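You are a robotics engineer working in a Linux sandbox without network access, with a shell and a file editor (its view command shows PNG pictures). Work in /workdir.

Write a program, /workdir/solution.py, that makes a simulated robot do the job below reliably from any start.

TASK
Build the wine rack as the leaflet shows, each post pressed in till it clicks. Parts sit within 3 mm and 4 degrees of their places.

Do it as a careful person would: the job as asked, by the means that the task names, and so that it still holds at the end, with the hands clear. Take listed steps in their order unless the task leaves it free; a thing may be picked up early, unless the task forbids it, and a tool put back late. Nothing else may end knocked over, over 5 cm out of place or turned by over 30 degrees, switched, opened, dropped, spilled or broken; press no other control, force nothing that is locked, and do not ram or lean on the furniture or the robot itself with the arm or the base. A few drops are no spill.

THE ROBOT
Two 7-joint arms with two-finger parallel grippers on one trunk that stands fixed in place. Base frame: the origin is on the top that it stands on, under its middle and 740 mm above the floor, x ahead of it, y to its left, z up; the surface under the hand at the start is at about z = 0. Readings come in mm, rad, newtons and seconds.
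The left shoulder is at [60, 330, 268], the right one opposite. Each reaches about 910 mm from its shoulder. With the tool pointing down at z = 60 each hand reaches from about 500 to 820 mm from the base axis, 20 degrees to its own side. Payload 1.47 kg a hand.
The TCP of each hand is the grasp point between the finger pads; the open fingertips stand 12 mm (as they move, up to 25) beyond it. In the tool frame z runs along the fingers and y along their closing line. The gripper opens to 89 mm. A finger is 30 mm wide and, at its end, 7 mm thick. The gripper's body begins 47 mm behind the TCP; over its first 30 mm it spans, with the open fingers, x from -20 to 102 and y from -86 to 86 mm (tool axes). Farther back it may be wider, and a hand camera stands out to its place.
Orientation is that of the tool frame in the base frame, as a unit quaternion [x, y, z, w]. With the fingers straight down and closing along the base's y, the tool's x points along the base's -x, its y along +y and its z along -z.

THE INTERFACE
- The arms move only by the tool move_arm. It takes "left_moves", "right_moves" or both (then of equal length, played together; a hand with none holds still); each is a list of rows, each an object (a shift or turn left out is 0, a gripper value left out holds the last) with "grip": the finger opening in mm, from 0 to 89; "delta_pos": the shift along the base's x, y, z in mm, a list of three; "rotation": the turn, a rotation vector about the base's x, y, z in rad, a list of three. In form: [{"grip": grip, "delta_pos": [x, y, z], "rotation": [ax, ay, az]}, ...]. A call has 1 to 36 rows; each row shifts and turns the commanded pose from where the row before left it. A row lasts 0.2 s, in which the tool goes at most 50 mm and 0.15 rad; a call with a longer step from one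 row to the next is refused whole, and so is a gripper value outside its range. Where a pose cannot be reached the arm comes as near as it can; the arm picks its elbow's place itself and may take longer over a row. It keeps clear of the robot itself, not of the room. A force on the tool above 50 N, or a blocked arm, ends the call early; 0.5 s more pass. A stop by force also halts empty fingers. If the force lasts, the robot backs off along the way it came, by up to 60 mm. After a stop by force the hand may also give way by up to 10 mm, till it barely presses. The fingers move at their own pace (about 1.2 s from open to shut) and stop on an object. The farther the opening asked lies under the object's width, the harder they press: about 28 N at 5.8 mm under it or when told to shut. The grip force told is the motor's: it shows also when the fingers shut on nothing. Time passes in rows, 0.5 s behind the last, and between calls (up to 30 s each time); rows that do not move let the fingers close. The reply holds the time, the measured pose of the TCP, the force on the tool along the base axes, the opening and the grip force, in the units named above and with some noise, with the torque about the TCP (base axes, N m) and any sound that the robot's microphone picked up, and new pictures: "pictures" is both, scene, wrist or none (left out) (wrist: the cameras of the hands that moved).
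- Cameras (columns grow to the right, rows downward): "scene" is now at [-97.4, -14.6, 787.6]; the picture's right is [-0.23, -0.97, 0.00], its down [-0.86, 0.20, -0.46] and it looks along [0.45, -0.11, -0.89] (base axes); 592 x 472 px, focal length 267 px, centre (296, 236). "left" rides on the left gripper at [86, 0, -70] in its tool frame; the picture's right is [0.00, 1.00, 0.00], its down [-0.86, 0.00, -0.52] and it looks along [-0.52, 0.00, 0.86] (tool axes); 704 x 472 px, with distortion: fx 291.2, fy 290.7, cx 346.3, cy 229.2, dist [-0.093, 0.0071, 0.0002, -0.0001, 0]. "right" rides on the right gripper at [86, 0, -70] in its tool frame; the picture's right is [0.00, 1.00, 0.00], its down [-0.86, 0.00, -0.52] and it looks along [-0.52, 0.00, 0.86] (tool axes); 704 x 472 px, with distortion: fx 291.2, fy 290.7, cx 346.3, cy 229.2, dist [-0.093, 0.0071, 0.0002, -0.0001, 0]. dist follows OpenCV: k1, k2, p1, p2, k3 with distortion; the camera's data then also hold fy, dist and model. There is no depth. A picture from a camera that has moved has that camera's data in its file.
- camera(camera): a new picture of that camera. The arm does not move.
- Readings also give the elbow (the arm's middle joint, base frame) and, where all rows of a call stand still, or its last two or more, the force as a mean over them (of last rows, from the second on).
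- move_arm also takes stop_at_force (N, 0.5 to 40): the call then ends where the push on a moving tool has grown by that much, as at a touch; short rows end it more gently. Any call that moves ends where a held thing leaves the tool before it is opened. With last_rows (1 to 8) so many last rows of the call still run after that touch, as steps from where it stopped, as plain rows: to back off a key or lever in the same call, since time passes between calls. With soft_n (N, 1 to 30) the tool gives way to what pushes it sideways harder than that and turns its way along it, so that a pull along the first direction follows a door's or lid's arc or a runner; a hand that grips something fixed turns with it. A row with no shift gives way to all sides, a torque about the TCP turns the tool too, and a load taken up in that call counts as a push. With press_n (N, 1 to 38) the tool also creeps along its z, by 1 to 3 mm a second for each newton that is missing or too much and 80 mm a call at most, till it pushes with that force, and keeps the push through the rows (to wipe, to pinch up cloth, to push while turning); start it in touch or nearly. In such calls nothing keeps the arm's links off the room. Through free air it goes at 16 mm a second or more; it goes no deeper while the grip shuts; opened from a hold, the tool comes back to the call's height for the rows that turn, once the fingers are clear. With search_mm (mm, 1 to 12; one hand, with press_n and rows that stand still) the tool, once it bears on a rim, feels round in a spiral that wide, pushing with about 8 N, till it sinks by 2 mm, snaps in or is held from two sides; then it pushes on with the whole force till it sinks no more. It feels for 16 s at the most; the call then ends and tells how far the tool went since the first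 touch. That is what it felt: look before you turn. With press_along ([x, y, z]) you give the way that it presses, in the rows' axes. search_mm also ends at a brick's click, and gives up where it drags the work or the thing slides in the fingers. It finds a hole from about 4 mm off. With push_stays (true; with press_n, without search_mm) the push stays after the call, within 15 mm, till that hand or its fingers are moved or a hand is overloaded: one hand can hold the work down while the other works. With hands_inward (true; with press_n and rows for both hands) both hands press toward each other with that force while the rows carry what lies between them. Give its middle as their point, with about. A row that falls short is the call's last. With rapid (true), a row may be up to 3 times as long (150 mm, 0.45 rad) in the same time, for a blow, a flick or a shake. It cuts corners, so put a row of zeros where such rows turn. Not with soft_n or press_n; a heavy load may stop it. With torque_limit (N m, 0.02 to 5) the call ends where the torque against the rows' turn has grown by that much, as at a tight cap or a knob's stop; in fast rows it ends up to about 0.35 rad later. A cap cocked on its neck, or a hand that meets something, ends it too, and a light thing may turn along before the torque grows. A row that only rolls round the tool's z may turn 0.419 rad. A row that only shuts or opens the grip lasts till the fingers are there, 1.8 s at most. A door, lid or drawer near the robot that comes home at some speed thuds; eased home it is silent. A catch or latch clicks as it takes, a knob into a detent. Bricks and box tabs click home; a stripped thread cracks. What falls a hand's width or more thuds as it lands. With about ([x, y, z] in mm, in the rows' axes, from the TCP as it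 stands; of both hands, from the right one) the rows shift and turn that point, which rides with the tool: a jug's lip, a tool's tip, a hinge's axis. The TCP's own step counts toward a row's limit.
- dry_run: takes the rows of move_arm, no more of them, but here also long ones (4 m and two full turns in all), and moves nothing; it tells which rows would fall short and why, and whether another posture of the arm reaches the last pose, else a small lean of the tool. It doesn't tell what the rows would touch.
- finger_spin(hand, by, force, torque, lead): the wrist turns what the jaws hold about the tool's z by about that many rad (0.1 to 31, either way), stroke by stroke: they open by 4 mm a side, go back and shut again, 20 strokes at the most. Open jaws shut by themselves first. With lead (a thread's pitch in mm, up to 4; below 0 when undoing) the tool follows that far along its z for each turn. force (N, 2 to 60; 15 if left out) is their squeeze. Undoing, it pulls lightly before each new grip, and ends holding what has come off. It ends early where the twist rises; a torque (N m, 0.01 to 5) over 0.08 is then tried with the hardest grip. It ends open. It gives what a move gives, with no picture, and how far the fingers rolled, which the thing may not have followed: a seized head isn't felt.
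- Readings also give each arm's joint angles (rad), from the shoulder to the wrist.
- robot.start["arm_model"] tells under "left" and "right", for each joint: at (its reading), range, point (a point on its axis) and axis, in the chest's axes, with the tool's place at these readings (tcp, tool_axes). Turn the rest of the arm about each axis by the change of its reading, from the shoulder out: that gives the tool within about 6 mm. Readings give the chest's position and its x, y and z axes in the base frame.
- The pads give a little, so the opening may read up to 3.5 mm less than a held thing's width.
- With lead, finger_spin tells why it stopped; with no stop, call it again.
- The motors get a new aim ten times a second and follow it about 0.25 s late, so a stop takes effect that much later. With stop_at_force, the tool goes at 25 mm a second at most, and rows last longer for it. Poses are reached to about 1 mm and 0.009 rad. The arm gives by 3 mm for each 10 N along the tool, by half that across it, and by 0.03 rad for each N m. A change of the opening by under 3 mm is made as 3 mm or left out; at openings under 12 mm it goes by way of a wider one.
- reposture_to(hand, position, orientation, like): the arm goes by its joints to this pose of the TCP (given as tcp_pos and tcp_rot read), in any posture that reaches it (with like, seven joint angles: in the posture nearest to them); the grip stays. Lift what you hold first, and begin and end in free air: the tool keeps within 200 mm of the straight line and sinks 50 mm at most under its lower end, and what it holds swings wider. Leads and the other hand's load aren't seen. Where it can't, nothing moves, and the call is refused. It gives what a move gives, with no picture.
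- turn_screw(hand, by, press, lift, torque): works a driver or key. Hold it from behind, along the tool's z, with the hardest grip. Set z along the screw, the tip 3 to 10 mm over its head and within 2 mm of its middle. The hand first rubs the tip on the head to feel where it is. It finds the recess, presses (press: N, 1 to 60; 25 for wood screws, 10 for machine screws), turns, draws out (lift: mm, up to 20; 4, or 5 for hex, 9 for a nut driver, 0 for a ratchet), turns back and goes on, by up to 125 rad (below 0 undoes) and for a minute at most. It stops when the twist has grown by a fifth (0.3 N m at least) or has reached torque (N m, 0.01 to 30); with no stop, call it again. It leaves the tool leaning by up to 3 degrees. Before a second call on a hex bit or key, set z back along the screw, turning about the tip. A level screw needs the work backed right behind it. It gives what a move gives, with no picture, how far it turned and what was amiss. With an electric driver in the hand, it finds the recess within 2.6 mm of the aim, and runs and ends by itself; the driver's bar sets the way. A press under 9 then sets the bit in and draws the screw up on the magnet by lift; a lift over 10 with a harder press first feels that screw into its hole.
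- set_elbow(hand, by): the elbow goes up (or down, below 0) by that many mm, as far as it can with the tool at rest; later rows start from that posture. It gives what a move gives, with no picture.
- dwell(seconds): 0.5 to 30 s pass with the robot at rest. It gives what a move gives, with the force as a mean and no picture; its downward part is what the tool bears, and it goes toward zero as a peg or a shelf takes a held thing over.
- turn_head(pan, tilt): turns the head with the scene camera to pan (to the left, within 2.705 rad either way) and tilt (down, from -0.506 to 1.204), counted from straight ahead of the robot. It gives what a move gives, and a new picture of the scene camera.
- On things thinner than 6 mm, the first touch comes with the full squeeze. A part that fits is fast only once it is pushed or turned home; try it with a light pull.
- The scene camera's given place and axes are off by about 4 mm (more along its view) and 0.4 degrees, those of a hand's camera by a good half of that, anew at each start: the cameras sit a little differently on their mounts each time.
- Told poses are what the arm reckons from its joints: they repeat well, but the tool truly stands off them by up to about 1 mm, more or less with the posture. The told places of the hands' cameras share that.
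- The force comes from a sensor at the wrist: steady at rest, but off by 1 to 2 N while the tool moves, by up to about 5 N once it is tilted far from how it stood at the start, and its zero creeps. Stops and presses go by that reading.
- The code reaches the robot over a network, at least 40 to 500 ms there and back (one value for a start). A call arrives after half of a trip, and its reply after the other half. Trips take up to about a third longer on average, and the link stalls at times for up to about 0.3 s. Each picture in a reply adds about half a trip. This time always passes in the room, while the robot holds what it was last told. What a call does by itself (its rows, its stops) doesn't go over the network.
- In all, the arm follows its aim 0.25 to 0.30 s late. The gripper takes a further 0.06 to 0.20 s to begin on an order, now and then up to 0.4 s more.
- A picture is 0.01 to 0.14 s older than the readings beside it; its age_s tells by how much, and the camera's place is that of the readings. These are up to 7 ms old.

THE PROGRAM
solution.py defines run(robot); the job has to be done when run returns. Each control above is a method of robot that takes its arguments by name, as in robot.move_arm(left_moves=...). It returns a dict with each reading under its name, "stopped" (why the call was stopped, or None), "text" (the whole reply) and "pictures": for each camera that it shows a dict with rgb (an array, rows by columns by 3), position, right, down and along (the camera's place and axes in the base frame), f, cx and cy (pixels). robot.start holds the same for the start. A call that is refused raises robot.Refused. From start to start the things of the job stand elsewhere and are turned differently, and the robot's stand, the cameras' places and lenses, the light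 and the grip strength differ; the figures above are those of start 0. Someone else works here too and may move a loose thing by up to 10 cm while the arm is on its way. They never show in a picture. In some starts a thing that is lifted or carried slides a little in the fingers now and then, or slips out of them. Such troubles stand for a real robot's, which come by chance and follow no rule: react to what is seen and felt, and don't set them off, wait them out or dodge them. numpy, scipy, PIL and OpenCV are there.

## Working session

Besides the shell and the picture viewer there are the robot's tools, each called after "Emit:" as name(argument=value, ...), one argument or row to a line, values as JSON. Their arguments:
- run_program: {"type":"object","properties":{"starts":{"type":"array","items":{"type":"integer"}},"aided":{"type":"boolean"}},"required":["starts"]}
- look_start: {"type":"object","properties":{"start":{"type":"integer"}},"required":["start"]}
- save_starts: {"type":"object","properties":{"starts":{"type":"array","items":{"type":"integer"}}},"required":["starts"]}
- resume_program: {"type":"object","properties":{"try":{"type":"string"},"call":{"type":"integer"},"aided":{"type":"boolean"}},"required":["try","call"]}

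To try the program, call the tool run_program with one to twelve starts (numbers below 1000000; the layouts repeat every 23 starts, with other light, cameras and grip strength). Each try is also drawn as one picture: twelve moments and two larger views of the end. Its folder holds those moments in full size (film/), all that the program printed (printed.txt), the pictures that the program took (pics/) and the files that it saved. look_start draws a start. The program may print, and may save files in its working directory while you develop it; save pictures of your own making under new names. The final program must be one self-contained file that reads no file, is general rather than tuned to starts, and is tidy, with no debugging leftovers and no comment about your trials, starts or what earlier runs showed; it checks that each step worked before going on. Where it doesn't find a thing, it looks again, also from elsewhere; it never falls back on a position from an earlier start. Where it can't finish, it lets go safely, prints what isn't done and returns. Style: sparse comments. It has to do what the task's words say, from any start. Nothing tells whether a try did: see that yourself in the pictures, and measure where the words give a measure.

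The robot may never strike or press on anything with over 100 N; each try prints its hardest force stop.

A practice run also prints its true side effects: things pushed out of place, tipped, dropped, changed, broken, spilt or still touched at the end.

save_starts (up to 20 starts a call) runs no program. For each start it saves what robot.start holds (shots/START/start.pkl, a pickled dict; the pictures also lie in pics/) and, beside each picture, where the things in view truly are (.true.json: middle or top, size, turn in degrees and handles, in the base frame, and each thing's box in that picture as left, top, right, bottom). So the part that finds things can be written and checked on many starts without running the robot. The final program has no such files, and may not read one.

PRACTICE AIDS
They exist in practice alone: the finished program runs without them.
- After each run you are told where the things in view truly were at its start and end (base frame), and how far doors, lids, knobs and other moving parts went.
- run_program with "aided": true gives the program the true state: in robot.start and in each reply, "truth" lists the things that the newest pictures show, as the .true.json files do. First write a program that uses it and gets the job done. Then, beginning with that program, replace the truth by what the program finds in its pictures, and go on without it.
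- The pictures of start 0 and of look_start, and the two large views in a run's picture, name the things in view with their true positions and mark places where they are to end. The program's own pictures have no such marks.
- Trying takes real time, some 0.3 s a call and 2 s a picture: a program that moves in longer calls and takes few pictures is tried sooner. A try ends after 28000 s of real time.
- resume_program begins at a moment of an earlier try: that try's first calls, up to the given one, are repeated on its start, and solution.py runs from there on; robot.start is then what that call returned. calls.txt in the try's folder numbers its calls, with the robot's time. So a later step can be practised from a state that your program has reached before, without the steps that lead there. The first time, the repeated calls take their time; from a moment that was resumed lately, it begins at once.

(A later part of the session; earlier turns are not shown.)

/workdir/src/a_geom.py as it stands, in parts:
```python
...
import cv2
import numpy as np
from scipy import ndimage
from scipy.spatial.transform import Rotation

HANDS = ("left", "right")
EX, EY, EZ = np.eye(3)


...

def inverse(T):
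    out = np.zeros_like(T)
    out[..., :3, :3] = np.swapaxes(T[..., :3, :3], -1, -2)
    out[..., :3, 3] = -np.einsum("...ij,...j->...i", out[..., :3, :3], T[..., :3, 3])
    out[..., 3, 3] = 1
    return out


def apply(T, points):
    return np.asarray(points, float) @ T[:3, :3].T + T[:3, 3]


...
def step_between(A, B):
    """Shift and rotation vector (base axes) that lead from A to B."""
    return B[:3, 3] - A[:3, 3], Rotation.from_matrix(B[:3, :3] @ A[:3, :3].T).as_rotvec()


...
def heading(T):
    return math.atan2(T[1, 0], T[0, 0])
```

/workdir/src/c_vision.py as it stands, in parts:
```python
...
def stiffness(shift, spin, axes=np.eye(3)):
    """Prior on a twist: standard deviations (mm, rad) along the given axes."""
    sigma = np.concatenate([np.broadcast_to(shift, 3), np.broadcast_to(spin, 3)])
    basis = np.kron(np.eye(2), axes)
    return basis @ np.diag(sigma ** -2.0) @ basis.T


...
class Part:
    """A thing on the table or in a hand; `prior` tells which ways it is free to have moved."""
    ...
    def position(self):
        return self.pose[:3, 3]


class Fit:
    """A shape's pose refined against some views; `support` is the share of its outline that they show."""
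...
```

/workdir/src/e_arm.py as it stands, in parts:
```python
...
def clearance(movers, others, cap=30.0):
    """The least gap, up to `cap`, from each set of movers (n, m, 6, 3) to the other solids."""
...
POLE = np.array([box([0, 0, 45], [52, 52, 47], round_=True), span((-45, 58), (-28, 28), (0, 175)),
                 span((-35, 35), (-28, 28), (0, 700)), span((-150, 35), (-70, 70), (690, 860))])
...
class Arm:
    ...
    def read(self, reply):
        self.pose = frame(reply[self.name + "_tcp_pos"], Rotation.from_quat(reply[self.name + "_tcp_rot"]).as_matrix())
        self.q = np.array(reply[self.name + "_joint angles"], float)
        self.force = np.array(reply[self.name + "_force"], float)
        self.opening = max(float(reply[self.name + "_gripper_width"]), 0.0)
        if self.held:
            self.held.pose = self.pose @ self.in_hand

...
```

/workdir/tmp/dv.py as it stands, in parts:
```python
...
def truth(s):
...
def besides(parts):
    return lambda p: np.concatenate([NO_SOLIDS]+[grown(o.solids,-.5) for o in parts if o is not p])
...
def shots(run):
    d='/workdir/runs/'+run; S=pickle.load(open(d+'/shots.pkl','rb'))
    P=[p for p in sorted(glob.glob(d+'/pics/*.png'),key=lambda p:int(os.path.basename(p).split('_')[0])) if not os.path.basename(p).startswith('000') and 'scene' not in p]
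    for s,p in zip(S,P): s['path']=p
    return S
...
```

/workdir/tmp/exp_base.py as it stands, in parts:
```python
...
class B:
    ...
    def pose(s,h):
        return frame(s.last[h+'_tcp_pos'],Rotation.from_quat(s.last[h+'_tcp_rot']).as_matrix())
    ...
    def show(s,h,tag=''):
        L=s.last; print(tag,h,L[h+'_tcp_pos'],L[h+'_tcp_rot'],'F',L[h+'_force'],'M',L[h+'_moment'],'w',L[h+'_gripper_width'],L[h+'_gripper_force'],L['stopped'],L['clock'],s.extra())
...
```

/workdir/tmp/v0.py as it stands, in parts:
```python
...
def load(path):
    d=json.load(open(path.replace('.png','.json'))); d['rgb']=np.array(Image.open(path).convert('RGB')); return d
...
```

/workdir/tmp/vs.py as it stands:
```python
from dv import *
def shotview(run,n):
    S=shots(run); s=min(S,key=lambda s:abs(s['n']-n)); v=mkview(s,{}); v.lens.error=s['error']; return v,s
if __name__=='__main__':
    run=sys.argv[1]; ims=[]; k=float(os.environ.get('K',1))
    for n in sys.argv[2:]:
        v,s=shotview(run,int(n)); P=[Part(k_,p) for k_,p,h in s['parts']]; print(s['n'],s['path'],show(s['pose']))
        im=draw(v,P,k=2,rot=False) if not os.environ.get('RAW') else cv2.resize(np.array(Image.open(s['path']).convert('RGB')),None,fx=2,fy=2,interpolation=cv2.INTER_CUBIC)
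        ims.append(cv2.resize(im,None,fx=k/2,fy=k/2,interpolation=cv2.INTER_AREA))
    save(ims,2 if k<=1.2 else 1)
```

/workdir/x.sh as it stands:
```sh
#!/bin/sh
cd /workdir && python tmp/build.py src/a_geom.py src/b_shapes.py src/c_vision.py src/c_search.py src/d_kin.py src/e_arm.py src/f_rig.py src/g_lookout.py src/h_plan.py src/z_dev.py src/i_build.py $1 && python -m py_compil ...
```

View /workdir/tmp/m.png

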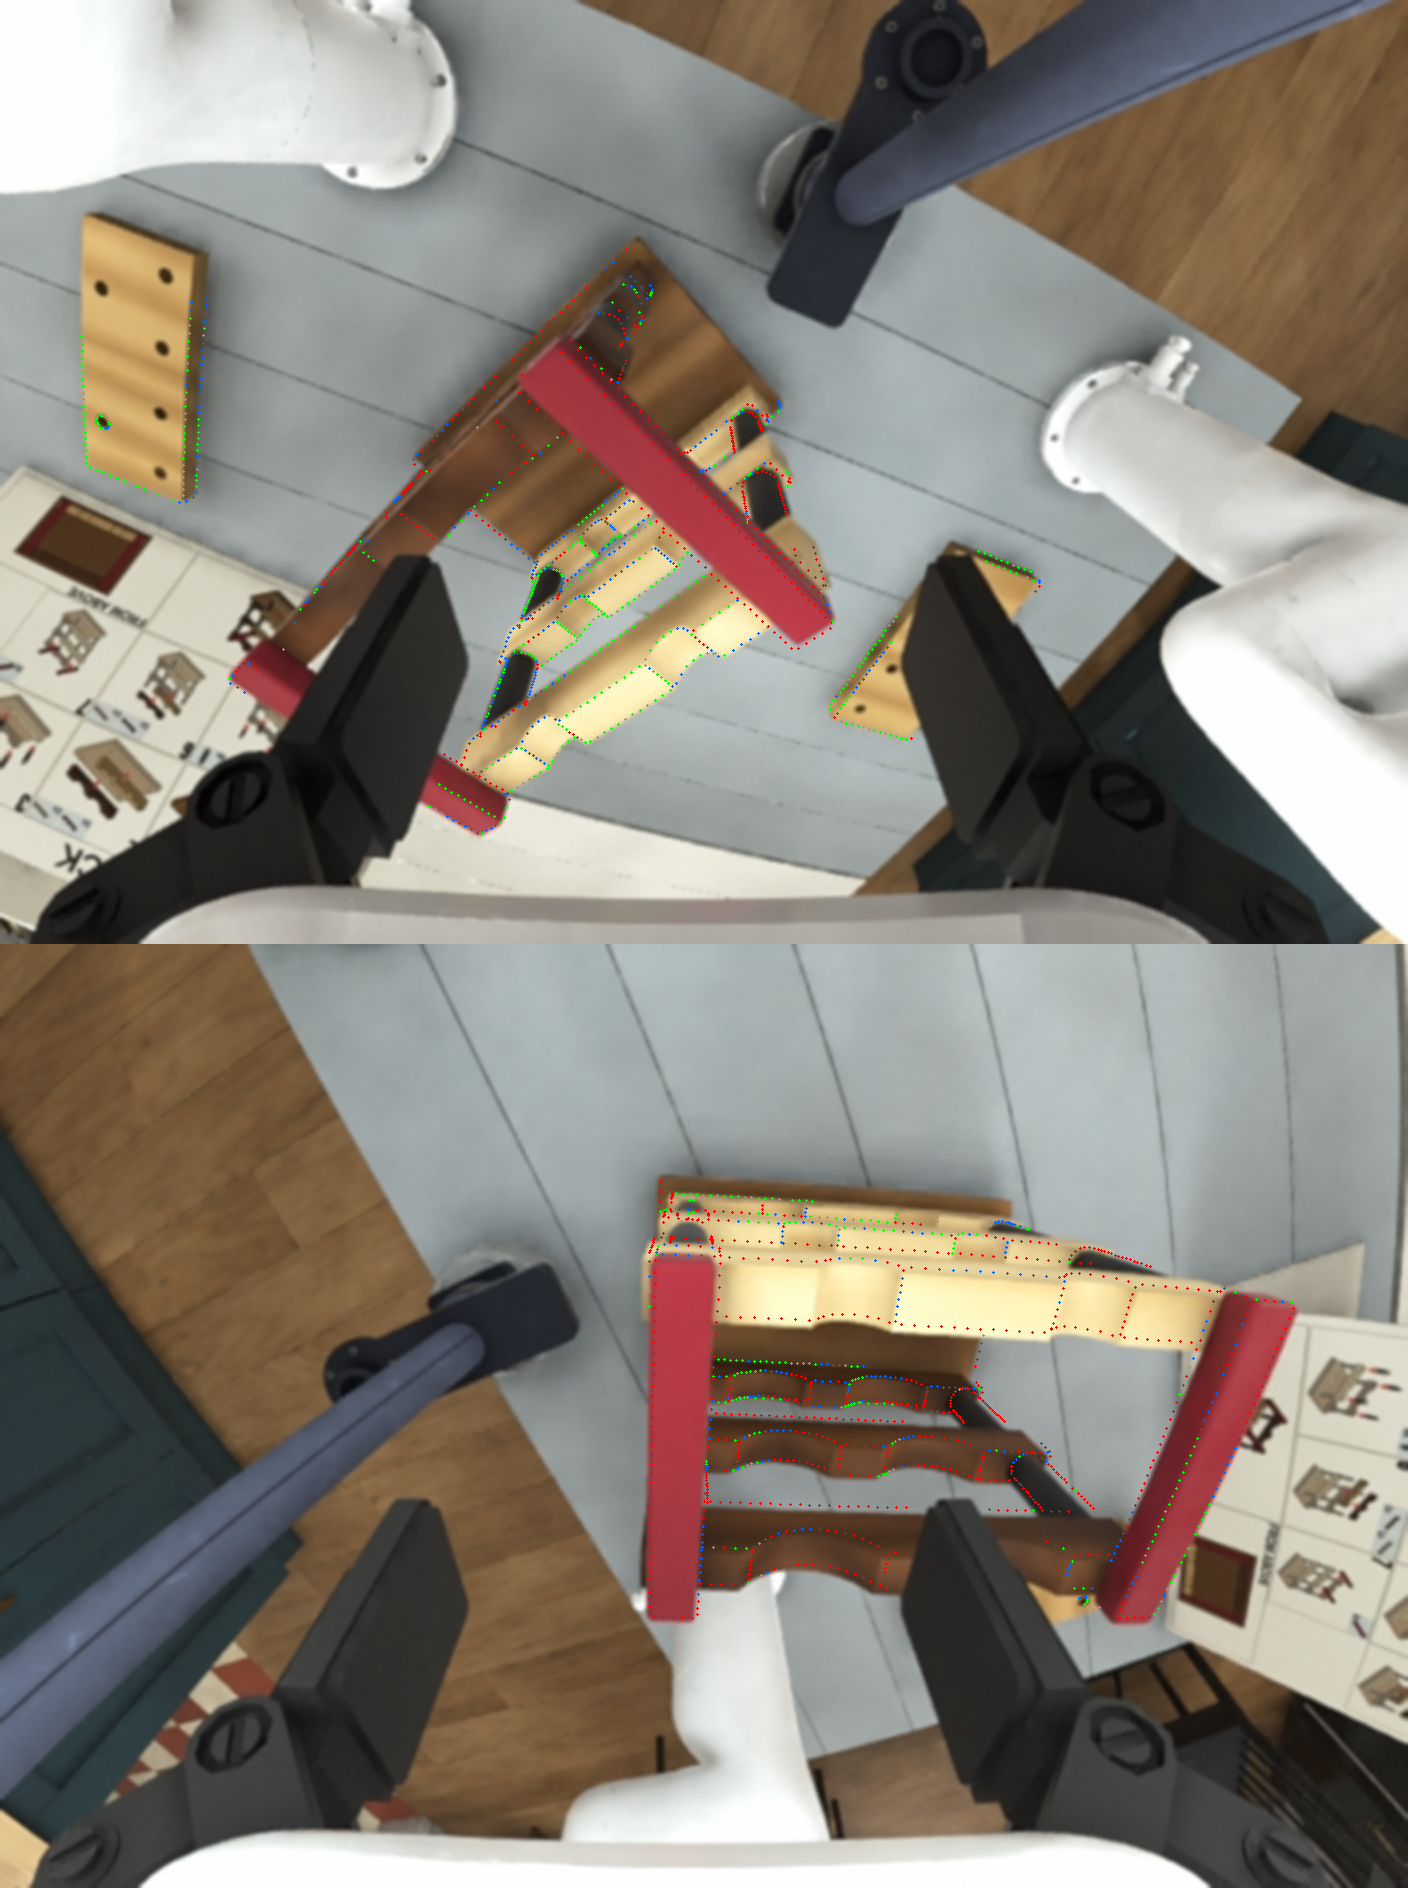

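```bash
cd /workdir/tmp; cat > r1.py <<'E'
from vs import *
run=sys.argv[1]; ns=list(map(int,sys.argv[2:]))
V=[shotview(run,n)[0] for n in ns]; s=shotview(run,ns[0])[1]
P=[Part(k,p) for k,p,h in s['parts']]
base=[p for p in P if p.kind=='base'][0]
for p in sorted(P,key=lambda p:p.position[2]):
    o=besides(P)(p)
    f=Fit(p.shape,p.pose,V,o,stiffness(6,0.05),(9.,6.,4.,2.,1.))
    print('%-12s'%p.kind,show(inverse(base.pose)@p.pose)[:4],'->',(inverse(base.pose)@f.pose)[:3,3]-(inverse(base.pose)@p.pose)[:3,3],np.degrees(base.pose[:3,:3].T@step_between(p.pose,f.pose)[1]),round(f.support,2),f.seen)
E
python r1.py 016_start2 451 454 457 459 463 467 469 471; cat ../runs/016_start2/printed.txt | tail; tail -5 ../runs/016_start2/calls.txt
```

```text
holder       [-246.82  293.34   -8.59   24.74] -> [-0.79  1.64 -1.4 ] [-0.56  0.23  0.39] 0.94 295.2
holder       [  73.63 -386.86   -9.59 -155.16] -> [-0.27  0.31 -0.36] [ 0.49  0.33 -0.25] 0.95 400.0
base         [ 0. -0.  0.  0.] -> [ 3.52  0.75 -1.45] [-0.24 -0.03 -0.89] 0.83 234.0
bottle rail  [-1.56 63.62 21.53 -0.06] -> [4.9  0.96 0.48] [-0.76 -0.25 -1.03] 0.79 792.5
neck rail    [  1.97 -64.16  21.52   0.02] -> [1.88 0.36 0.09] [-0.47  0.39 -0.97] 0.82 742.0
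post         [105.62  60.35  71.28   0.  ] -> [6.45 0.73 0.98] [ 0.93 -0.74 -0.  ] 0.71 116.0
post         [-109.14   66.57   71.28   -0.  ] -> [ 4.04  1.82 -0.75] [0.41 0.83 0.  ] 0.82 200.0
post         [109.11 -66.94  71.28   0.  ] -> [ 3.07 -0.11  2.16] [ 0.24 -0.14 -0.01] 0.81 173.0
post         [-105.33  -61.17   71.28    0.  ] -> [1.76 1.08 2.03] [-0.5   1.77  0.  ] 0.83 220.0
bottle rail  [ -1.54  63.18 121.12  -0.17] -> [5.68 1.08 1.81] [ 1.    0.14 -0.72] 0.74 927.5
neck rail    [  2.68 -65.11 121.18  -0.05] -> [1.63 0.8  1.28] [ 0.17 -0.02 -0.83] 0.8 1044.0
post         [105.79  59.67 170.87  -0.  ] -> [6.92 1.46 2.93] [-0.08  0.04  0.01] 0.82 138.0
post         [-109.42   66.22  170.88   -0.  ] -> [4.95 1.32 1.17] [ 0.61  1.33 -0.  ] 0.85 209.0
post         [109.94 -68.1  170.87  -0.  ] -> [3.13 1.   2.65] [-0.4   0.69 -0.02] 0.89 210.0
post         [-105.18  -62.49  170.87   -0.  ] -> [1.64 1.56 2.73] [-0.06  0.92 -0.  ] 0.87 238.0
bottle rail  [ -0.67  63.13 220.73  -0.27] -> [5.   0.92 3.42] [ 0.48  0.01 -0.46] 0.79 910.0
neck rail    [  2.46 -66.32 220.73  -0.1 ] -> [2.41 1.96 3.27] [-0.12 -0.04 -0.62] 0.84 1179.0
top bar      [-107.29    1.82  240.19   90.15] -> [1.95 1.   2.19] [-0.47  3.55 -0.2 ] 0.66 699.0
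top bar      [111.3   -4.47 241.62  89.34] -> [2.59 1.75 1.34] [ 0.05 -1.63  0.13] 0.78 938.0
Not done, as a top bar is not where it was. Still to be put in: 1 x top bar
924 1705.7 s reposture_to
925 1706.5 s move_arm
926 1706.7 s camera
927 1709.2 s reposture_to
928 1711.4 s reposture_to
```

```bash
cd /workdir; python - <<'E'
import re
p='src/a_geom.py'; s=open(p).read()
a=s.index('def inverse(T):'); b=s.index('def apply(')
s=s[:a]+s[b:]
s=s.replace('EX, EY, EZ = np.eye(3)\n','EX, EY, EZ = np.eye(3)\n')
s=s.replace('import numpy as np\nfrom scipy import ndimage','import numpy as np\nfrom numpy.linalg import inv as inverse\nfrom scipy import ndimage')
open(p,'w').write(s)
E
cd tmp; python - <<'E'
from dv import *
for s in range(23):
    best=None
    for c in ['scene']:
        T=json.load(open(f'/workdir/shots/{s}/pics/000_{c}.true.json'))['things']
    P=truth(s); hs=[p.position[1] for p in P if p.kind=='holder']; mid=np.mean(hs); x0=[p.position[0] for p in P if p.kind=='holder'][0]
    b=[p for p in P if p.kind=='base'][0]
    out='%2d base(%4d %4d %4d) '%(s,b.position[0]-x0,b.position[1]-mid,np.degrees(heading(b.pose)))
    for k in ('neck rail','bottle rail'):
        out+=' | '+' '.join('(%4d %4d %3d)'%(t['centre'][0]-x0,t['centre'][1]-mid,(t['yaw']+90)%180-90) for t in T if t['name']==k)
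    print(out, int(x0), int(mid))
E
```

```text
 0 base(  45    6   58)  | (  21  223  -2) (-200  261  83) ( 202  308  -3) | (   8 -203  -1) (-110 -258   4) (  35 -316   3) 292 -190
 1 base(-108   21   93)  | (  71   14  65) (  13  212  -8) ( -40  319   3) | (-100 -174  -1) ( -69 -241  -1) ( -13 -314   5) 342 60
 2 base(-104   -5  -26)  | ( 252   78  34) ( -23  270 -25) (  22  530   9) | (   6 -190  -8) (   6 -266  -1) ( -41 -319  -2) 342 -90
 3 base( -81   57   -9)  | (  -7  214   0) (  41  261  -2) ( -32  318   2) | (  30 -177 -34) ( 174 -263  88) ( -51 -309   8) 342 60
 4 base(  -4  -30  -73)  | ( -52  171   3) (  -9  222   3) (-134  288   1) | (-200  -41  76) (  16 -283   4) (-206 -311 -85) 342 160
 5 base( -62   25  -69)  | ( 185   91 -57) (  14  520 -22) ( 258  303  -9) | ( -80 -167  -1) (-105 -260  -1) ( -40 -325  -5) 342 60
 6 base( 128   50  179)  | ( -11  185   6) ( -36  277  16) ( 208  290  62) | (  39 -150 -16) (  13 -236  -2) ( -28 -311  -3) 342 60
 7 base(-136  -44   66)  | (  71   39 -87) (-121  214   0) ( 128  303  12) | ( 140   77 -81) (  -2 -245  -8) (  73 -316  -1) 342 -40
 8 base( -46   15  175)  | ( -25  176  11) ( -97  251  -7) ( -45  312  -1) | (   8 -172  15) (-222 -243  73) (  11 -276  11) 342 160
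 9 base( -85    5 -134)  | ( -75  203  -5) (   7  252   0) ( -27  302  -3) | ( -37 -198  -4) (  10 -265   0) (  46 -321   0) 342 -40
10 base(  96  145   -3)  | ( 143  294   3) (-102  -25 -89) (-246  403 -53) | (  26 -204  -4) (   7 -252   0) (  26 -307   1) 292 110
11 base(  62  -24   92)  | ( -50  156   4) ( -54  237  -9) ( -27  306  -2) | ( -94 -147  89) (-208 -259 -70) ( 159 -441 -85) 342 160
12 base( 119   47    2)  | (  99  182  -5) ( 143  245   7) (  47  315   2) | (  22 -161 -19) (  43 -289  -8) (-166  -85 -75) 342 -40
13 base(  83   30   84)  | (-102  485  36) (  96  263 -28) (-148   72 -50) | (   0 -175 -12) ( -10 -258   4) (  14 -313  -5) 342 -40
14 base(  -3   -2  -87)  | (-204  -30  85) ( -73  234  23) (  -1  530   4) | (  -7 -175   1) ( 177 -300  89) (-254 -278  27) 342 110
15 base(  54   64   96)  | (-147    7 -84) (  53  265   1) ( -13  307   0) | ( -15 -162   3) ( -38 -528   7) (  15 -259  -2) 292 110
16 base(   4    0  109)  | (   5  196   1) (  55  251  -3) (   4  308  -6) | (   7 -195   0) (-175 -250   0) ( -15 -315  -1) 342 60
17 base( -52    7  -76)  | (  13  194   2) ( -43  299   1) ( -18  500   6) | ( 229   46 -38) (  39 -249  11) (  47 -521 -23) 342 160
18 base( -43    7 -178)  | ( 218  372  68) ( -36  296  -9) (-130  214   9) | ( -53 -170  -3) (  12 -233   2) (-198 -320   7) 342 -140
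19 base(  16    3  174)  | ( 218  169  -1) ( -98  171  -2) ( 107  278  21) | (   8 -156  12) ( -93 -255   0) (   2 -302   0) 292 60
20 base( -49   21  -38)  | ( 189  150 -88) (-110  264  -1) (  31  319   0) | (  17 -182   0) (  -8 -235   6) ( -50 -300   5) 342 -40
21 base(  47    7   66)  | (   7  195   0) (-216  204  80) (  15  311   1) | ( 172 -313 -86) ( -57 -275 -15) ( -15 -520   9) 342 -140
22 base( -96  -60 -139)  | (-164  241  86) ( 124  146   0) ( 217  381  67) | ( 101  -58  86) (   8 -260  -1) ( -25 -324  -1) 342 110
```

```bash
cd /workdir; for s in 4 7; do echo == $s; awk '/^STEP/{st=$2} /bear |thumb|down \[|search \[|pressed/{if(st>=3&&st<=12&&st!=7&&st!=8)print st,$0}' runs/016_start$s/trace.txt | cut -c1-140 | sed 's/  */ /g' | head -75; done
```

```text
== 4
3 down [ 1.11 0.1 -1.54 0.01 -0.04 0.06] [-0.2 0.1 1.2] [] 
3 bear 20 20.0 [-1.1 0.9 -1.7 -0. -0. -0. ] [ 1. -1.2 19.9] ['snap']
3 pressed [-0.6 0.46 0.16 0.12 0.21 0.03] [ 1.1 -2.3 2. ] ['snap'] 
4 down [ 0.81 -0.06 -0.84 0.09 -0.03 -0.28] [-0.1 0. -0.4] ['snap'] 
4 pressed [ 0.81 -0.06 -0.84 0.09 -0.03 -0.28] [-0.1 0. -0.4] ['snap'] 
5 down [ 0.3 -0.45 -0.25 -0.05 -0.05 -0.12] [-0.1 0.4 1.3] [] 
5 bear 20 20.0 [-0.4 0.1 -0.7 -0. -0. -0. ] [ 1.1 2.6 21.2] []
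5 bear 26 24.8 [-0.2 0. -2.2 -0. 0. 0. ] [ 1.2 0.2 21.2] []
5 pressed [ 0.57 0.21 1.85 -0.21 0.02 -0.03] [0.4 0. 1.1] [] 
5 thumb [ 0.37 -0.84 -0.67 -0.05 -0.07 -0.11] [0. 0.1 0.6] []
5 bear 26 26.0 [-1. 0.9 -0.6 -0. -0. -0. ] [ 1.7 -1.2 24.8] []
5 bear 34 35.2 [-1. 0.9 -0.7 0. 0. 0. ] [ 0.9 -0.4 34.7] []
5 bear 39 39.5 [-1.1 0.9 -0.7 -0. -0. 0. ] [ 1. 0.4 39.5] []
5 bear 43 43.0 [-0.9 0.8 -0.8 0. -0. -0. ] [-0.4 1.1 45. ] []
5 thumb [ 0.46 -0.45 -0.47 -0.05 -0.16 -0.04] [-0.3 -0.1 0.7] []
5 bear 26 26.0 [-0.4 0.4 -0.4 -0. 0. 0. ] [ 0.8 0.7 25.7] []
5 bear 34 34.3 [-0.4 0.4 -0.4 -0. -0. 0. ] [-0.1 1.7 35.7] []
5 bear 39 37.6 [-0.4 0.3 -0.4 0. 0. 0. ] [ 0.9 2. 38.6] []
5 bear 43 42.0 [-0.4 0.4 -0.5 -0. -0. 0. ] [ 0.3 0.6 43.2] []
6 down [ 0.92 -0.78 -12.81 0.02 -0.08 -0. ] [-0.4 -0.2 0. ] [] 
6 search [ 0.8 -0.65 0.69 0.91 0.29 -0.3 ] [-0.2 3.7 7.4] [] ['the left tool went since the first touch: [0.5, -0.4, -0.9]']
6 bear 20 20.0 [-0.5 -0.2 -1. 0. -0. 0.02] [ 0.4 1.2 22.6] []
6 bear 26 23.4 [-0.6 0. -2. 0. -0.01 0.02] [ 2.5 -0.3 22.6] []
6 pressed [ 0.38 0.05 2.79 -1.13 0.52 0.15] [ 0.7 -0.4 4.1] [] 
6 thumb [-0.14 -0.49 -0.42 0.11 -0.13 -0.24] [ 0. -0.4 0.8] []
6 bear 26 26.0 [-0.1 0. -0.2 0. -0.01 -0. ] [-1.3 0.3 25.8] []
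6 bear 34 34.2 [-0.1 0.1 -0.3 -0. -0. 0. ] [-0.6 -1.1 33.8] []
6 bear 39 39.4 [-0.2 -0.1 -0.3 0.01 -0.01 -0. ] [-0.1 1. 37.3] []
6 bear 43 45.1 [-0.2 0. -0.3 0. -0.01 0. ] [-0.5 0.8 42.2] []
6 thumb [ 0.27 -0.46 -0.52 0.02 0.05 -0.11] [-0.2 -0.4 1.1] []
6 bear 26 26.0 [ 0. 0.4 -0.3 0.01 -0. -0. ] [-1. -0.2 25.6] []
6 bear 34 34.4 [ 0. 0.5 -0.4 0. -0. -0. ] [-0.6 -1.3 33.6] []
6 bear 39 39.8 [-0.1 0.3 -0.4 0.01 -0. -0. ] [-0.1 0.8 37. ] []
6 bear 43 45.8 [ 0. 0.5 -0.5 0.01 -0. -0. ] [-0.1 -1.6 43.9] []
9 down [-0.54 0.13 -0.3 0.27 -0.1 0.1 ] [-0.3 -0.5 -0.8] ['snap'] 
9 pressed [-0.54 0.13 -0.3 0.27 -0.1 0.1 ] [-0.3 -0.5 -0.8] ['snap'] 
10 down [ -0.23 -0.5 -12.03 0.23 -0.02 0.13] [-0.6 -0.3 0.5] [] 
10 search [ 1.77 -0.57 -0.54 0.88 -0.34 0.09] [-1.2 5.7 7.4] [] ['the left tool went since the first touch: [-1.1, -2.2, -0.7]']
10 bear 20 20.0 [-0.4 0.7 -4.1 -0. 0. 0.02] [-0.9 6.9 21.8] ['snap']
10 pressed [ 1.18 -0.13 3.56 -1.07 -0.07 -0.13] [-0.9 4.6 8.6] ['snap'] 
11 down [ 0.98 -1.08 -1.4 -0.07 0.24 0.22] [-0.7 0.3 2.6] [] 
11 bear 20 20.0 [-1.4 1.2 -1.7 0. 0. 0. ] [ 0.5 -1.1 19.2] ['snap']
11 pressed [-0.35 2. -0.09 -0.07 -0.25 0.16] [ 0.7 -0.8 1.9] ['snap'] 
12 down [ 0.59 -1.04 -1.39 -0.07 -0.01 0.15] [-0.7 0.2 2.2] [] 
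12 bear 20 20.0 [-0.8 0.5 -1.6 0. 0.01 0. ] [ 0.7 1. 18. ] ['snap']
12 pressed [ 0.09 -0.11 0.11 -0.07 -0.04 -0.26] [ 0.5 -0.1 2.7] ['snap'] 
== 7
3 down [ -0.1 0.16 -12.15 -0.11 -0.03 -0.04] [ 0.2 -0.2 0.2] [] 
3 search [-1.04 1.16 -0.55 -1.08 0.43 -0.4 ] [1.6 2.9 6.6] [] ['the right tool went since the first touch: [1.0, -1.7, -0.9]']
3 bear 20 20.0 [-0.3 -0.2 -1.6 -0. -0. -0.02] [ 3.9 3.3 21.9] ['snap']
3 pressed [-1.18 0.64 1.15 1.27 0.28 -0.38] [3. 2.4 6. ] ['snap'] 
4 down [ -0.18 0.78 -12.22 -0.22 0.2 0.26] [0.3 0. 0.1] [] 
4 search [ 1.44 -2.82 -0.61 -0.68 -0.79 -0.7 ] [2.9 5.2 5.9] [] ['the right tool went since the first touch: [-1.3, -3.3, -0.4]']
4 bear 20 20.0 [ 0.2 0.7 -2.8 -0.01 0. -0.01] [ 3.8 7.4 21.7] ['snap']
4 pressed [ 1.25 -2.13 2.19 0.59 -0.41 -0.27] [2.9 5.3 6.3] ['snap'] 
5 down [-0.45 -0.41 -0.09 0.26 -0.06 0.06] [-0.3 -2. -0.1] ['snap'] 
5 pressed [-0.45 -0.41 -0.09 0.26 -0.06 0.06] [-0.3 -2. -0.1] ['snap'] 
6 down [-0.58 -0.62 -1.23 0.12 0. 0.17] [-0.3 0.1 0.3] [] 
6 bear 20 20.0 [-0.3 0.3 -1.2 0. 0.01 -0. ] [-0.5 -2.8 16.9] ['snap']
6 pressed [ 0.04 -0.03 -0.03 0. 0.34 0.03] [-0.3 -1.1 0.4] ['snap'] 
9 down [ 0.61 1.11 -0.35 0.11 -0.14 0.07] [-0.1 0.7 0.4] [] 
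9 bear 20 20.0 [-1.1 0.6 -0.9 0. -0. 0.01] [ 0.1 -0.4 20.8] []
9 bear 26 25.2 [-0.8 0.6 -5.5 0. 0. 0. ] [ 0.2 -3.2 21.3] []
9 pressed [ 0.96 -0.55 5.25 -0.03 -0.14 0.16] [0. 0. 0.1] [] 
9 thumb [ 0.16 0.52 -0.86 0.03 -0.24 0.11] [-0.3 0. 0.3] []
9 bear 26 26.0 [-0.5 0.2 -0.5 -0. -0. -0. ] [-0.2 -0.7 25.7] []
9 bear 34 34.3 [-0.4 0.1 -0.6 -0. 0. -0. ] [-0.2 -0.9 33. ] []
9 bear 39 40.3 [-0.8 0.2 -0.7 0. 0.01 0. ] [ 0.6 -1.7 38.9] []
9 bear 43 44.4 [-0.4 0.2 -0.6 0. 0.01 0. ] [-0.2 -1.2 42. ] []
9 thumb [ 0.12 0.82 -0.66 0.25 0.1 -0.02] [-0.1 -0.1 0.6] []
9 bear 26 26.0 [-1.1 0.4 -0.1 0.01 0. 0.01] [-0.2 -1.4 25.6] []
9 bear 34 34.4 [-0.8 0.4 -0.2 0. 0.01 0.01] [-0.7 -1.8 32.6] []
9 bear 39 40.8 [-0.9 0.6 -0.2 -0. 0.01 0. ] [-0.3 -2. 38.5] []
9 bear 43 45.3 [-0.7 0.4 -0.3 0. 0.01 0. ] [-0.7 -1.2 43. ] []
10 down [-0.04 0.63 0.03 -0.04 -0.01 0.16] [-0.2 -0.4 0. ] [] 
10 bear 20 20.0 [-0.5 0.6 -0.6 -0. -0. 0. ] [ 1.6 0.4 20.5] []
10 bear 26 25.5 [-1.3 0.8 -4.7 0. -0. 0. ] [ 1.4 -2.6 18.2] []
10 pressed [ 0.3 -1.69 4.82 -0.2 0.18 0.03] [0.4 0. 0.5] [] 
10 thumb [-0.17 0.31 -0.49 -0.2 0.08 -0.06] [ 0. -0.1 0.4] []
10 bear 26 26.0 [ 0.2 -0.2 -0.3 -0. 0. -0.01] [-0.6 -0.7 28. ] []
10 bear 34 32.0 [ 0.3 -0.2 -0.4 0. 0. -0.01] [-0.4 -0.2 33.8] []
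10 bear 39 37.2 [ 0.4 -0.2 -0.4 0. 0.01 -0.01] [ 0.1 1.1 38.4] []
10 bear 43 41.8 [ 0.5 -0.7 -0.6 0. 0.01 -0.01] [-0.3 0.7 44.4] []
10 thumb [-0.42 0.74 -0.59 -0.2 0.14 0.03] [-0.2 0. 0.5] []
10 bear 26 26.0 [ 0.1 0.4 -0.4 -0. 0.01 0. ] [-1.3 1. 28.4] []
10 bear 34 31.6 [-0.7 0.6 -0.4 -0. 0. 0. ] [-0.5 1.6 33.1] []
10 bear 39 37.5 [-0.2 0.4 -0.5 0. 0.01 -0. ] [-1.1 1. 38.9] []
10 bear 43 41.6 [-0.3 0.5 -0.5 -0. 0. -0. ] [-1.1 1.5 43.4] []
11 down [ 0.32 -0.39 -0.59 -0.07 0.15 -0.03] [ 0. -0.3 -0.7] ['snap'] 
11 pressed [ 0.32 -0.39 -0.59 -0.07 0.15 -0.03] [ 0. -0.3 -0.7] ['snap'] 
12 down [ 0.09 -0.22 -0.47 -0.06 0.04 -0.13] [-0.2 -0.2 -0.9] ['snap'] 
12 pressed [ 0.09 -0.22 -0.47 -0.06 0.04 -0.13] [-0.2 -0.2 -0.9] ['snap'] 
```

```bash
cd /workdir; grep -n "^STEP 12" -A48 runs/016_start1/trace.txt | cut -c1-250 | sed 's/  */ /g'
```

```text
489:STEP 12 post call 318
490- pick right [ 375.06 -316.06 51. -177.37 -0. 0. ] grasp [ 0. 0. 20. 0. -15. 0.] 44.0 0.61
491- #319 t=452/499 right 1 rows [0 0 0] 44.0 -> [176.0, -31.8, 305.2] F[-0.4, -1.0, -0.3] w43.7 
492- #320 t=453/500 right rep dq 0.02 -> [375.0, -316.2, 180.7] F[-0.4, -0.5, -0.5] w43.7 
493- #321 t=454/500 right 1 rows [0. 0. 0.1] -> [375.1, -316.0, 180.7] F[-0.5, -0.4, -0.6] w43.7 
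494- confirm post [ 375.15 -315.93 51. 179.77 -0. 0. ] [0.09 0.13 0. ] 0.86 0.86 100.0
495- confirm bottle rail [ 329. -255.04 17.99 5.38 0. -0. ] [-0.71 0.01 0. ] 0.89 0.89 112.5
496- confirm top bar [ 369.53 -479.71 14.8 142.24 0.37 -179.8 ] [-0.19 -2.81 -1.16] 0.83 0.83 180.0
497- #323 t=456/502 right 2 rows [ 0.1 0.1 -46.8] -> [375.2, -316.6, 134.2] F[-0.7, -0.6, -0.2] w43.7 
498- confirm post [ 375.2 -316.02 51. 167.94 -0. 0. ] [ 0.05 -0.1 0. ] 0.87 0.87 101.0
499- confirm bottle rail [ 329.36 -255.05 18. 5.38 0.01 -0. ] [ 0.35 -0.01 0. ] 0.86 0.86 117.5
500- confirm top bar [ 369.34 -480.27 14.72 142.62 0.63 -179.61] [-0.19 -0.55 -0.09] 0.85 0.85 152.0
501- #325 t=459/504 right 7 rows [ 0. 0. -63.2] {'stop_at_force': 6} -> [374.9, -315.8, 71.3] F[-0.1, -0.5, -0.3] w43.7 
502- #326 t=460/505 right 1 rows [0 0 0] 0.0 -> [374.8, -315.7, 71.3] F[0.0, -0.8, -0.3] w22.0 
503- #327 t=462/506 right 3 rows [ 0.1 -0. 20. ] -> [374.8, -316.1, 91.3] F[-0.3, -0.7, -0.9] w22.0 
504- #328 t=463/507 right 4 rows [ 0.1 0. 90. ] -> [374.8, -315.4, 181.1] F[0.1, -0.7, -0.7] w22.0 
505- in hand [-0.1 0.62 -0.18 -0.03 0.06 0.05] 0.68 [-0.46 0.65 -0.66 -0.02 1.13 0.08] 0.77 89.0
506- SLID
507- #330 t=467/511 right rep dq 0.03 -> [165.8, 189.9, 322.8] F[-0.2, -1.1, -0.8] w22.0 
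508- #331 t=468/512 right 3 rows [ 0.1 -0.3 -50. ] -> [165.9, 189.4, 272.8] F[0.1, -0.5, -0.1] w22.0 
509- in hand [ 0.06 0.06 -0. -0.02 0. 0.03] 0.76 [ 0.14 0.06 -0.02 -0.02 -0.07 0.06] 0.76 88.0
510- rack [-0.15 -0.61 0. ] 0.12 0.77 367.0
511- bearer 8 [-0.03 -0.19 0.02] 0.88 187.5
512- #333 t=469/514 right 2 rows [ -0.5 -0.9 -37. ] -> [165.5, 188.8, 235.4] F[0.2, -1.1, -0.2] w22.0 
513- in hand [ 0.08 0.05 -0.05 -0.01 0.03 0.01] 0.77 [ 1.63 -0.01 -1.77 -0. -0.82 0.01] 0.73 87.0
514- rack [-0.26 0.23 0.01] -0.15 0.75 366.0
515- bearer 8 [-0.01 -0.26 0.03] 0.85 168.5
516- #335 t=470/516 right 1 rows [-0.2 0.1 -6. ] -> [165.6, 188.5, 233.3] F[-0.2, -0.9, -0.1] w22.0 ['right hand out of reach, approached as far as the arm can: row 1 (row 1: the arm would meet the other arm; short by 4.0 mm and 0.0 rad)']
517- #336 t=473/518 right 1 rows [-0.3 0.1 -3.7] -> [165.6, 188.4, 230.1] F[-0.4, -1.0, -0.2] w22.0 
518- #337 t=475/522 right 11 rows [ -0.1 0.1 -31.2] {'stop_at_force': 12} -> [172.2, 186.6, 236.9] F[-0.4, -0.8, -0.9] w22.0 ['the right forearm leant on something, up to 56 N', 'hardest press of base, trunk or arm so far: 55 N', 'stops so far: 
519- down [ -0.04 -1.28 -25.26 0.01 -0.38 1.34] [-0.4 -0.8 -0.9] [] 
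520- #338 t=488/538 right 3 rows [0 0 0] {'press_n': 14, 'search_mm': 3, 'press_along': [0, 0, -1]} -> [171.5, 186.9, 157.1] F[-0.7, -0.6, -0.2] w22.0 ['the right forearm leant on something, up to 15 N', 'hardest press of base, trunk or arm so far
521- search [21.55 -1.35 51.57 -0.12 -0.4 1.43] [-0.7 -0.6 -0.2] [] 
522- #339 t=490/541 right 7 rows [ -1.3 -0.9 -12.4] -> [169.8, 185.9, 144.3] F[0.0, -0.7, 0.0] w22.0 ['hardest press of base, trunk or arm so far: 55 N', 'stops so far: 1']
523- bear 20 20.0 [ -1.7 -1. -12.8 -0.01 0.01 0. ] [ 0. -0.7 0. ] []
524- #340 t=492/544 right 9 rows [ -0.8 -2.1 -16. ] -> [169.0, 184.3, 128.7] F[-0.4, -0.7, -0.3] w22.0 ['hardest press of base, trunk or arm so far: 55 N', 'stops so far: 1']
525- bear 26 46.0 [ -2.5 -2.6 -28.4 -0.03 0. 0. ] [-0.4 -0.7 -0.3] []
526- #341 t=493/545 right 1 rows [-0.1 0.3 0.1] -> [169.0, 184.4, 128.8] F[-0.3, -0.6, -0.2] w22.0 ['hardest press of base, trunk or arm so far: 55 N', 'stops so far: 1']
527- pressed [28.4 1.97 79.05 0.32 0.37 -0.23] [-0.3 -0.6 -0.2] [] 
528- #342 t=494/547 right 1 rows [0 0 0] 44.0 -> [169.0, 184.4, 128.7] F[-0.4, -0.7, -0.2] w43.7 ['hardest press of base, trunk or arm so far: 55 N', 'stops so far: 1']
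529- #343 t=496/549 right 3 rows [ 0.3 0.6 90. ] -> [168.7, 185.1, 218.7] F[0.0, -0.5, -0.2] w43.7 ['hardest press of base, trunk or arm so far: 55 N', 'stops so far: 1']
530- rack [ 2.97 -1.83 0. ] 1.4 0.17 353.5
531- sits [-1.4 -4.75 0.58 -0.06 0.66 -3.78] 0.3 0.19 110.5
532- #345 t=498/555 right rep dq 0.09 -> [237.6, 146.4, 239.4] F[-0.1, -0.6, -0.1] w43.7 ['hardest press of base, trunk or arm so far: 55 N', 'stops so far: 1']
533- #346 t=500/557 right rep dq 0.01 -> [234.4, 95.1, 200.2] F[-0.4, -0.9, -0.1] w43.7 ['hardest press of base, trunk or arm so far: 55 N', 'stops so far: 1']
534- #347 t=501/558 right rep dq 0.09 -> [292.1, 37.5, 288.9] F[0.1, -0.5, -0.2] w43.7 ['hardest press of base, trunk or arm so far: 55 N', 'stops so far: 1']
535- #348 t=504/560 right rep dq 0.08 -> [483.3, -287.6, 318.8] F[-0.5, -0.8, -0.3] w43.7 ['hardest press of base, trunk or arm so far: 55 N', 'stops so far: 1']
536- #349 t=505/561 right rep dq 0.01 -> [356.4, -635.0, 390.4] F[-0.2, -0.5, -0.4] w43.7 ['hardest press of base, trunk or arm so far: 55 N', 'stops so far: 1']
537- #350 t=508/563 left 1 rows [0 0 0] 89.0 -> [357.4, 636.6, 389.2] F[0.0, 0.1, 0.2] w88.9 ['hardest press of base, trunk or arm so far: 55 N', 'stops so far: 1']
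```

```bash
cd /workdir; grep -h "#337 " runs/016_start1/trace.txt | cut -c1-700; grep -c "leant" runs/*/trace.txt | grep -v ":0"; grep -h -o "right hand out of reach[^']*\|left hand out of reach[^']*" runs/016*/trace.txt | sed 's/[0-9.]\+/N/g' | sort | uniq -c; cd tmp; cat > r2.py <<'E'
from vs import *
sys.path.insert(0,'/workdir/src')
from e_arm import *
S=shots('016_start1'); s=min(S,key=lambda s:abs(s['n']-334))
B=s['blockers']; own=B[:11]; other=B[11:-4]
print(show(s['pose']))
for i,o in enumerate(own):
    print(i,o[0],o[4],'pole',[round(clearance(o[None,None],POLE[k:k+1],200)[0]) for k in range(4)],'other',round(clearance(o[None,None],other,200)[0]),'parts',round(clearance(o[None,None],np.concatenate([Part(k,p).solids for k,p,h in s['parts'] if not h]),200)[0]))
E
python r2.py; cat ../src/d_kin.py; ls ../runs/016_start1/film
```

```text
   #337 t=475/522 right 11 rows [ -0.1   0.1 -31.2]  {'stop_at_force': 12} -> [172.2, 186.6, 236.9] F[-0.4, -0.8, -0.9] w22.0 ['the right forearm leant on something, up to 56 N', 'hardest press of base, trunk or arm so far: 55 N', 'stops so far: 1', 'stopped in row 3 (right hand): the arm was blocked (forearm on something outside); the commanded pose is now the measured one']
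runs/016_start1/trace.txt:2
runs/016_start7/trace.txt:1
      1 right hand out of reach, approached as far as the arm can: row N (row N: the arm would meet the other arm; short by N mm and N rad)
[165.5  188.8  235.4  -26.89  16.04 179.83]
0 [  59.93 -329.81   78.1 ] [65. 65. 80.] pole [200, 200, 200, 200] other 200 parts 90
1 [   4.93 -329.81   33.1 ] [55. 30. 35.] pole [200, 200, 200, 200] other 200 parts 148
2 [  59.93 -329.81  212.1 ] [50. 92. 56.] pole [189, 199, 199, 200] other 200 parts 152
3 [  59.93 -329.81  268.1 ] [55. 55. 92.] pole [200, 200, 196, 200] other 200 parts 200
4 [  70.3  -321.39  336.81] [48. 88. 70.] pole [200, 200, 187, 200] other 200 parts 200
5 [  88.08 -306.96  454.61] [46. 46. 55.] pole [200, 200, 200, 200] other 200 parts 200
6 [ 100.54 -292.7   527.39] [49.5 85.  50. ] pole [200, 200, 189, 184] other 200 parts 200
7 [ 116.18 -244.86  547.69] [ 50.  50. 100.] pole [200, 200, 142, 150] other 200 parts 200
8 [ 141.15 -173.01  590.66] [49.  90.  57.5] pole [200, 200, 61, 76] other 200 parts 200
9 [164.37 -71.36 547.99] [46. 46. 60.] pole [200, 200, 90, 129] other 200 parts 200
10 [192.64  53.07 490.35] [35.5 72.  80. ] pole [200, 200, 63, 147] other 93 parts 198
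from a_geom import *  # DEV


# ---------------------------------------------------------------- arm kinematics

def dot(a, b):
    return (a * b).sum(-1)


def spin_matrices(axis, angle):
    K = np.cross(axis[..., None, :], -np.eye(3))
    s, c = np.sin(angle)[..., None, None], np.cos(angle)[..., None, None]
    return np.eye(3) + s * K + (1 - c) * (K @ K)


def times(R, v):
    return np.einsum("...ij,...j->...i", R, v)


def angle_about(axis, a, b):
    return np.arctan2(dot(axis, np.cross(a, b)), dot(a, b) - dot(axis, a) * dot(axis, b))


def angles_for_dot(axis, a, b, value):
    """Both angles by which `a` turns about `axis` to have that dot product with `b`."""
    along = dot(axis, a) * dot(axis, b)
    cos, sin = dot(a, b) - along, dot(np.cross(axis, a), b)
    ratio = (value - along) / np.maximum(np.hypot(cos, sin), 1e-9)
    spread = np.arccos(np.where(np.abs(ratio) <= 1, ratio, np.nan))
    return np.arctan2(sin, cos) + np.stack([spread, -spread])


class Kinematics:
    """One arm, restated with all joints at zero. Joints 1-3 meet, and so do 5 and 6."""

    def __init__(self, model, chest):
        self.points = apply(chest, model["point"])
        self.axes = unit(np.array(model["axis"]) @ chest[:3, :3].T)
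        self.tool = chest @ frame(model["tcp"], Rotation.from_matrix(np.array(model["tool_axes"]).T).as_matrix())
        self.low, self.high = np.array(model["range"]).T
        links = self.links(-np.array(model["at"]))
        self.points = np.array([apply(links[i], self.points[i]) for i in range(7)])
        self.axes = np.array([links[i, :3, :3] @ self.axes[i] for i in range(7)])
        self.tool = links[6] @ self.tool
        self.shoulder = self.points[1]

    def links(self, q):
        joint = np.zeros(np.shape(q) + (4, 4))
        joint[..., :3, :3] = spin_matrices(self.axes, np.asarray(q))
        joint[..., :3, 3] = self.points - times(joint[..., :3, :3], self.points)
        joint[..., 3, 3] = 1
        for i in range(1, 7):
            joint[..., i, :, :] = joint[..., i - 1, :, :] @ joint[..., i, :, :]
        return joint

    def forward(self, q):
        return self.links(q)[..., 6, :, :] @ self.tool

    def jacobian(self, q):
        links = self.links(q)
        pose = links[..., 6, :, :] @ self.tool
        axes = times(links[..., :3, :3], self.axes)
        points = times(links[..., :3, :3], self.points) + links[..., :3, 3]
        linear = np.cross(axes, pose[..., None, :3, 3] - points) / 300
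        return pose, np.swapaxes(np.concatenate([linear, axes], -1), -1, -2)

    def slack(self, q):
        return np.minimum(q - self.low, self.high - q).min(-1)

    def postures(self, T, count=72):
        """The postures that reach T, sampled along the last joint."""
        a, p, S = self.axes, self.points, self.shoulder
        q7 = np.linspace(self.low[6], self.high[6], count)
        G = T @ inverse(self.tool)
        undo = spin_matrices(a[6], -q7)
        R6 = G[:3, :3] @ undo
        reach = apply(G, times(undo, p[4] - p[6]) + p[6]) - S
        upper, fore = S - p[3], p[4] - p[3]
        q4 = angles_for_dot(a[3], fore, upper, (dot(fore, fore) + dot(upper, upper) - dot(reach, reach)) / 2)
        R4 = spin_matrices(a[3], q4)
        bent, line = unit(times(R4, fore) - upper), unit(reach)
        normal = unit(np.cross(bent, line))
        onto = spin_matrices(normal, angle_about(normal, bent, line))
        swivel = angles_for_dot(line, times(onto @ R4, a[4]), times(R6, a[5]), dot(a[4], a[5]))
        R3 = spin_matrices(line, swivel) @ onto
        aim = times(R3, a[2])
        q2 = angles_for_dot(a[1], a[2], a[0], dot(aim, a[0]))
        R2 = spin_matrices(a[1], q2)
        q1 = angle_about(a[0], times(R2, a[2]), aim)
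        rest = np.swapaxes(spin_matrices(a[0], q1) @ R2, -1, -2) @ R3
        q3 = angle_about(a[2], a[1], times(rest, a[1]))
        rest = np.swapaxes(R3 @ R4, -1, -2) @ R6
        q5 = angle_about(a[4], a[5], times(rest, a[5]))
        q6 = -angle_about(a[5], a[4], times(np.swapaxes(rest, -1, -2), a[4]))
        q = np.stack(np.broadcast_arrays(q1, q2, q3, q4, q5, q6, q7), -1).reshape(-1, 7)
        q = q[np.isfinite(q).all(1)]
        q = self.low + (q - self.low) % (2 * np.pi)
        return q[self.slack(q) >= 0]

    def follow(self, q, poses):
        """The postures that least joint motion passes through along these poses; NaN once it falls short."""
        q, path = np.array(q, float), []
        for T in poses:
            for last in (False, False, False, True):
                pose, J = self.jacobian(q)
                spin = 0.5 * np.cross(np.swapaxes(pose[..., :3, :3], -1, -2), T[:3, :3].T).sum(-2)
                error = np.concatenate([(T[:3, 3] - pose[..., :3, 3]) / 300, spin], -1)
                if last:
                    break
                Jt = np.swapaxes(J, -1, -2)
                q = q + (Jt @ np.linalg.solve(J @ Jt + 1e-3 * np.eye(6), error[..., None]))[..., 0]
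            path.append(np.where(np.abs(error).max(-1, keepdims=True) < 0.004, q, np.nan))
        return np.stack(path, -2)
00_0s.png
01_24s.png
02_50s.png
03_99s.png
04_123s.png
05_154s.png
06_199s.png
07_250s.png
08_311s.png
09_380s.png
10_469s.png
11_567s.png
```

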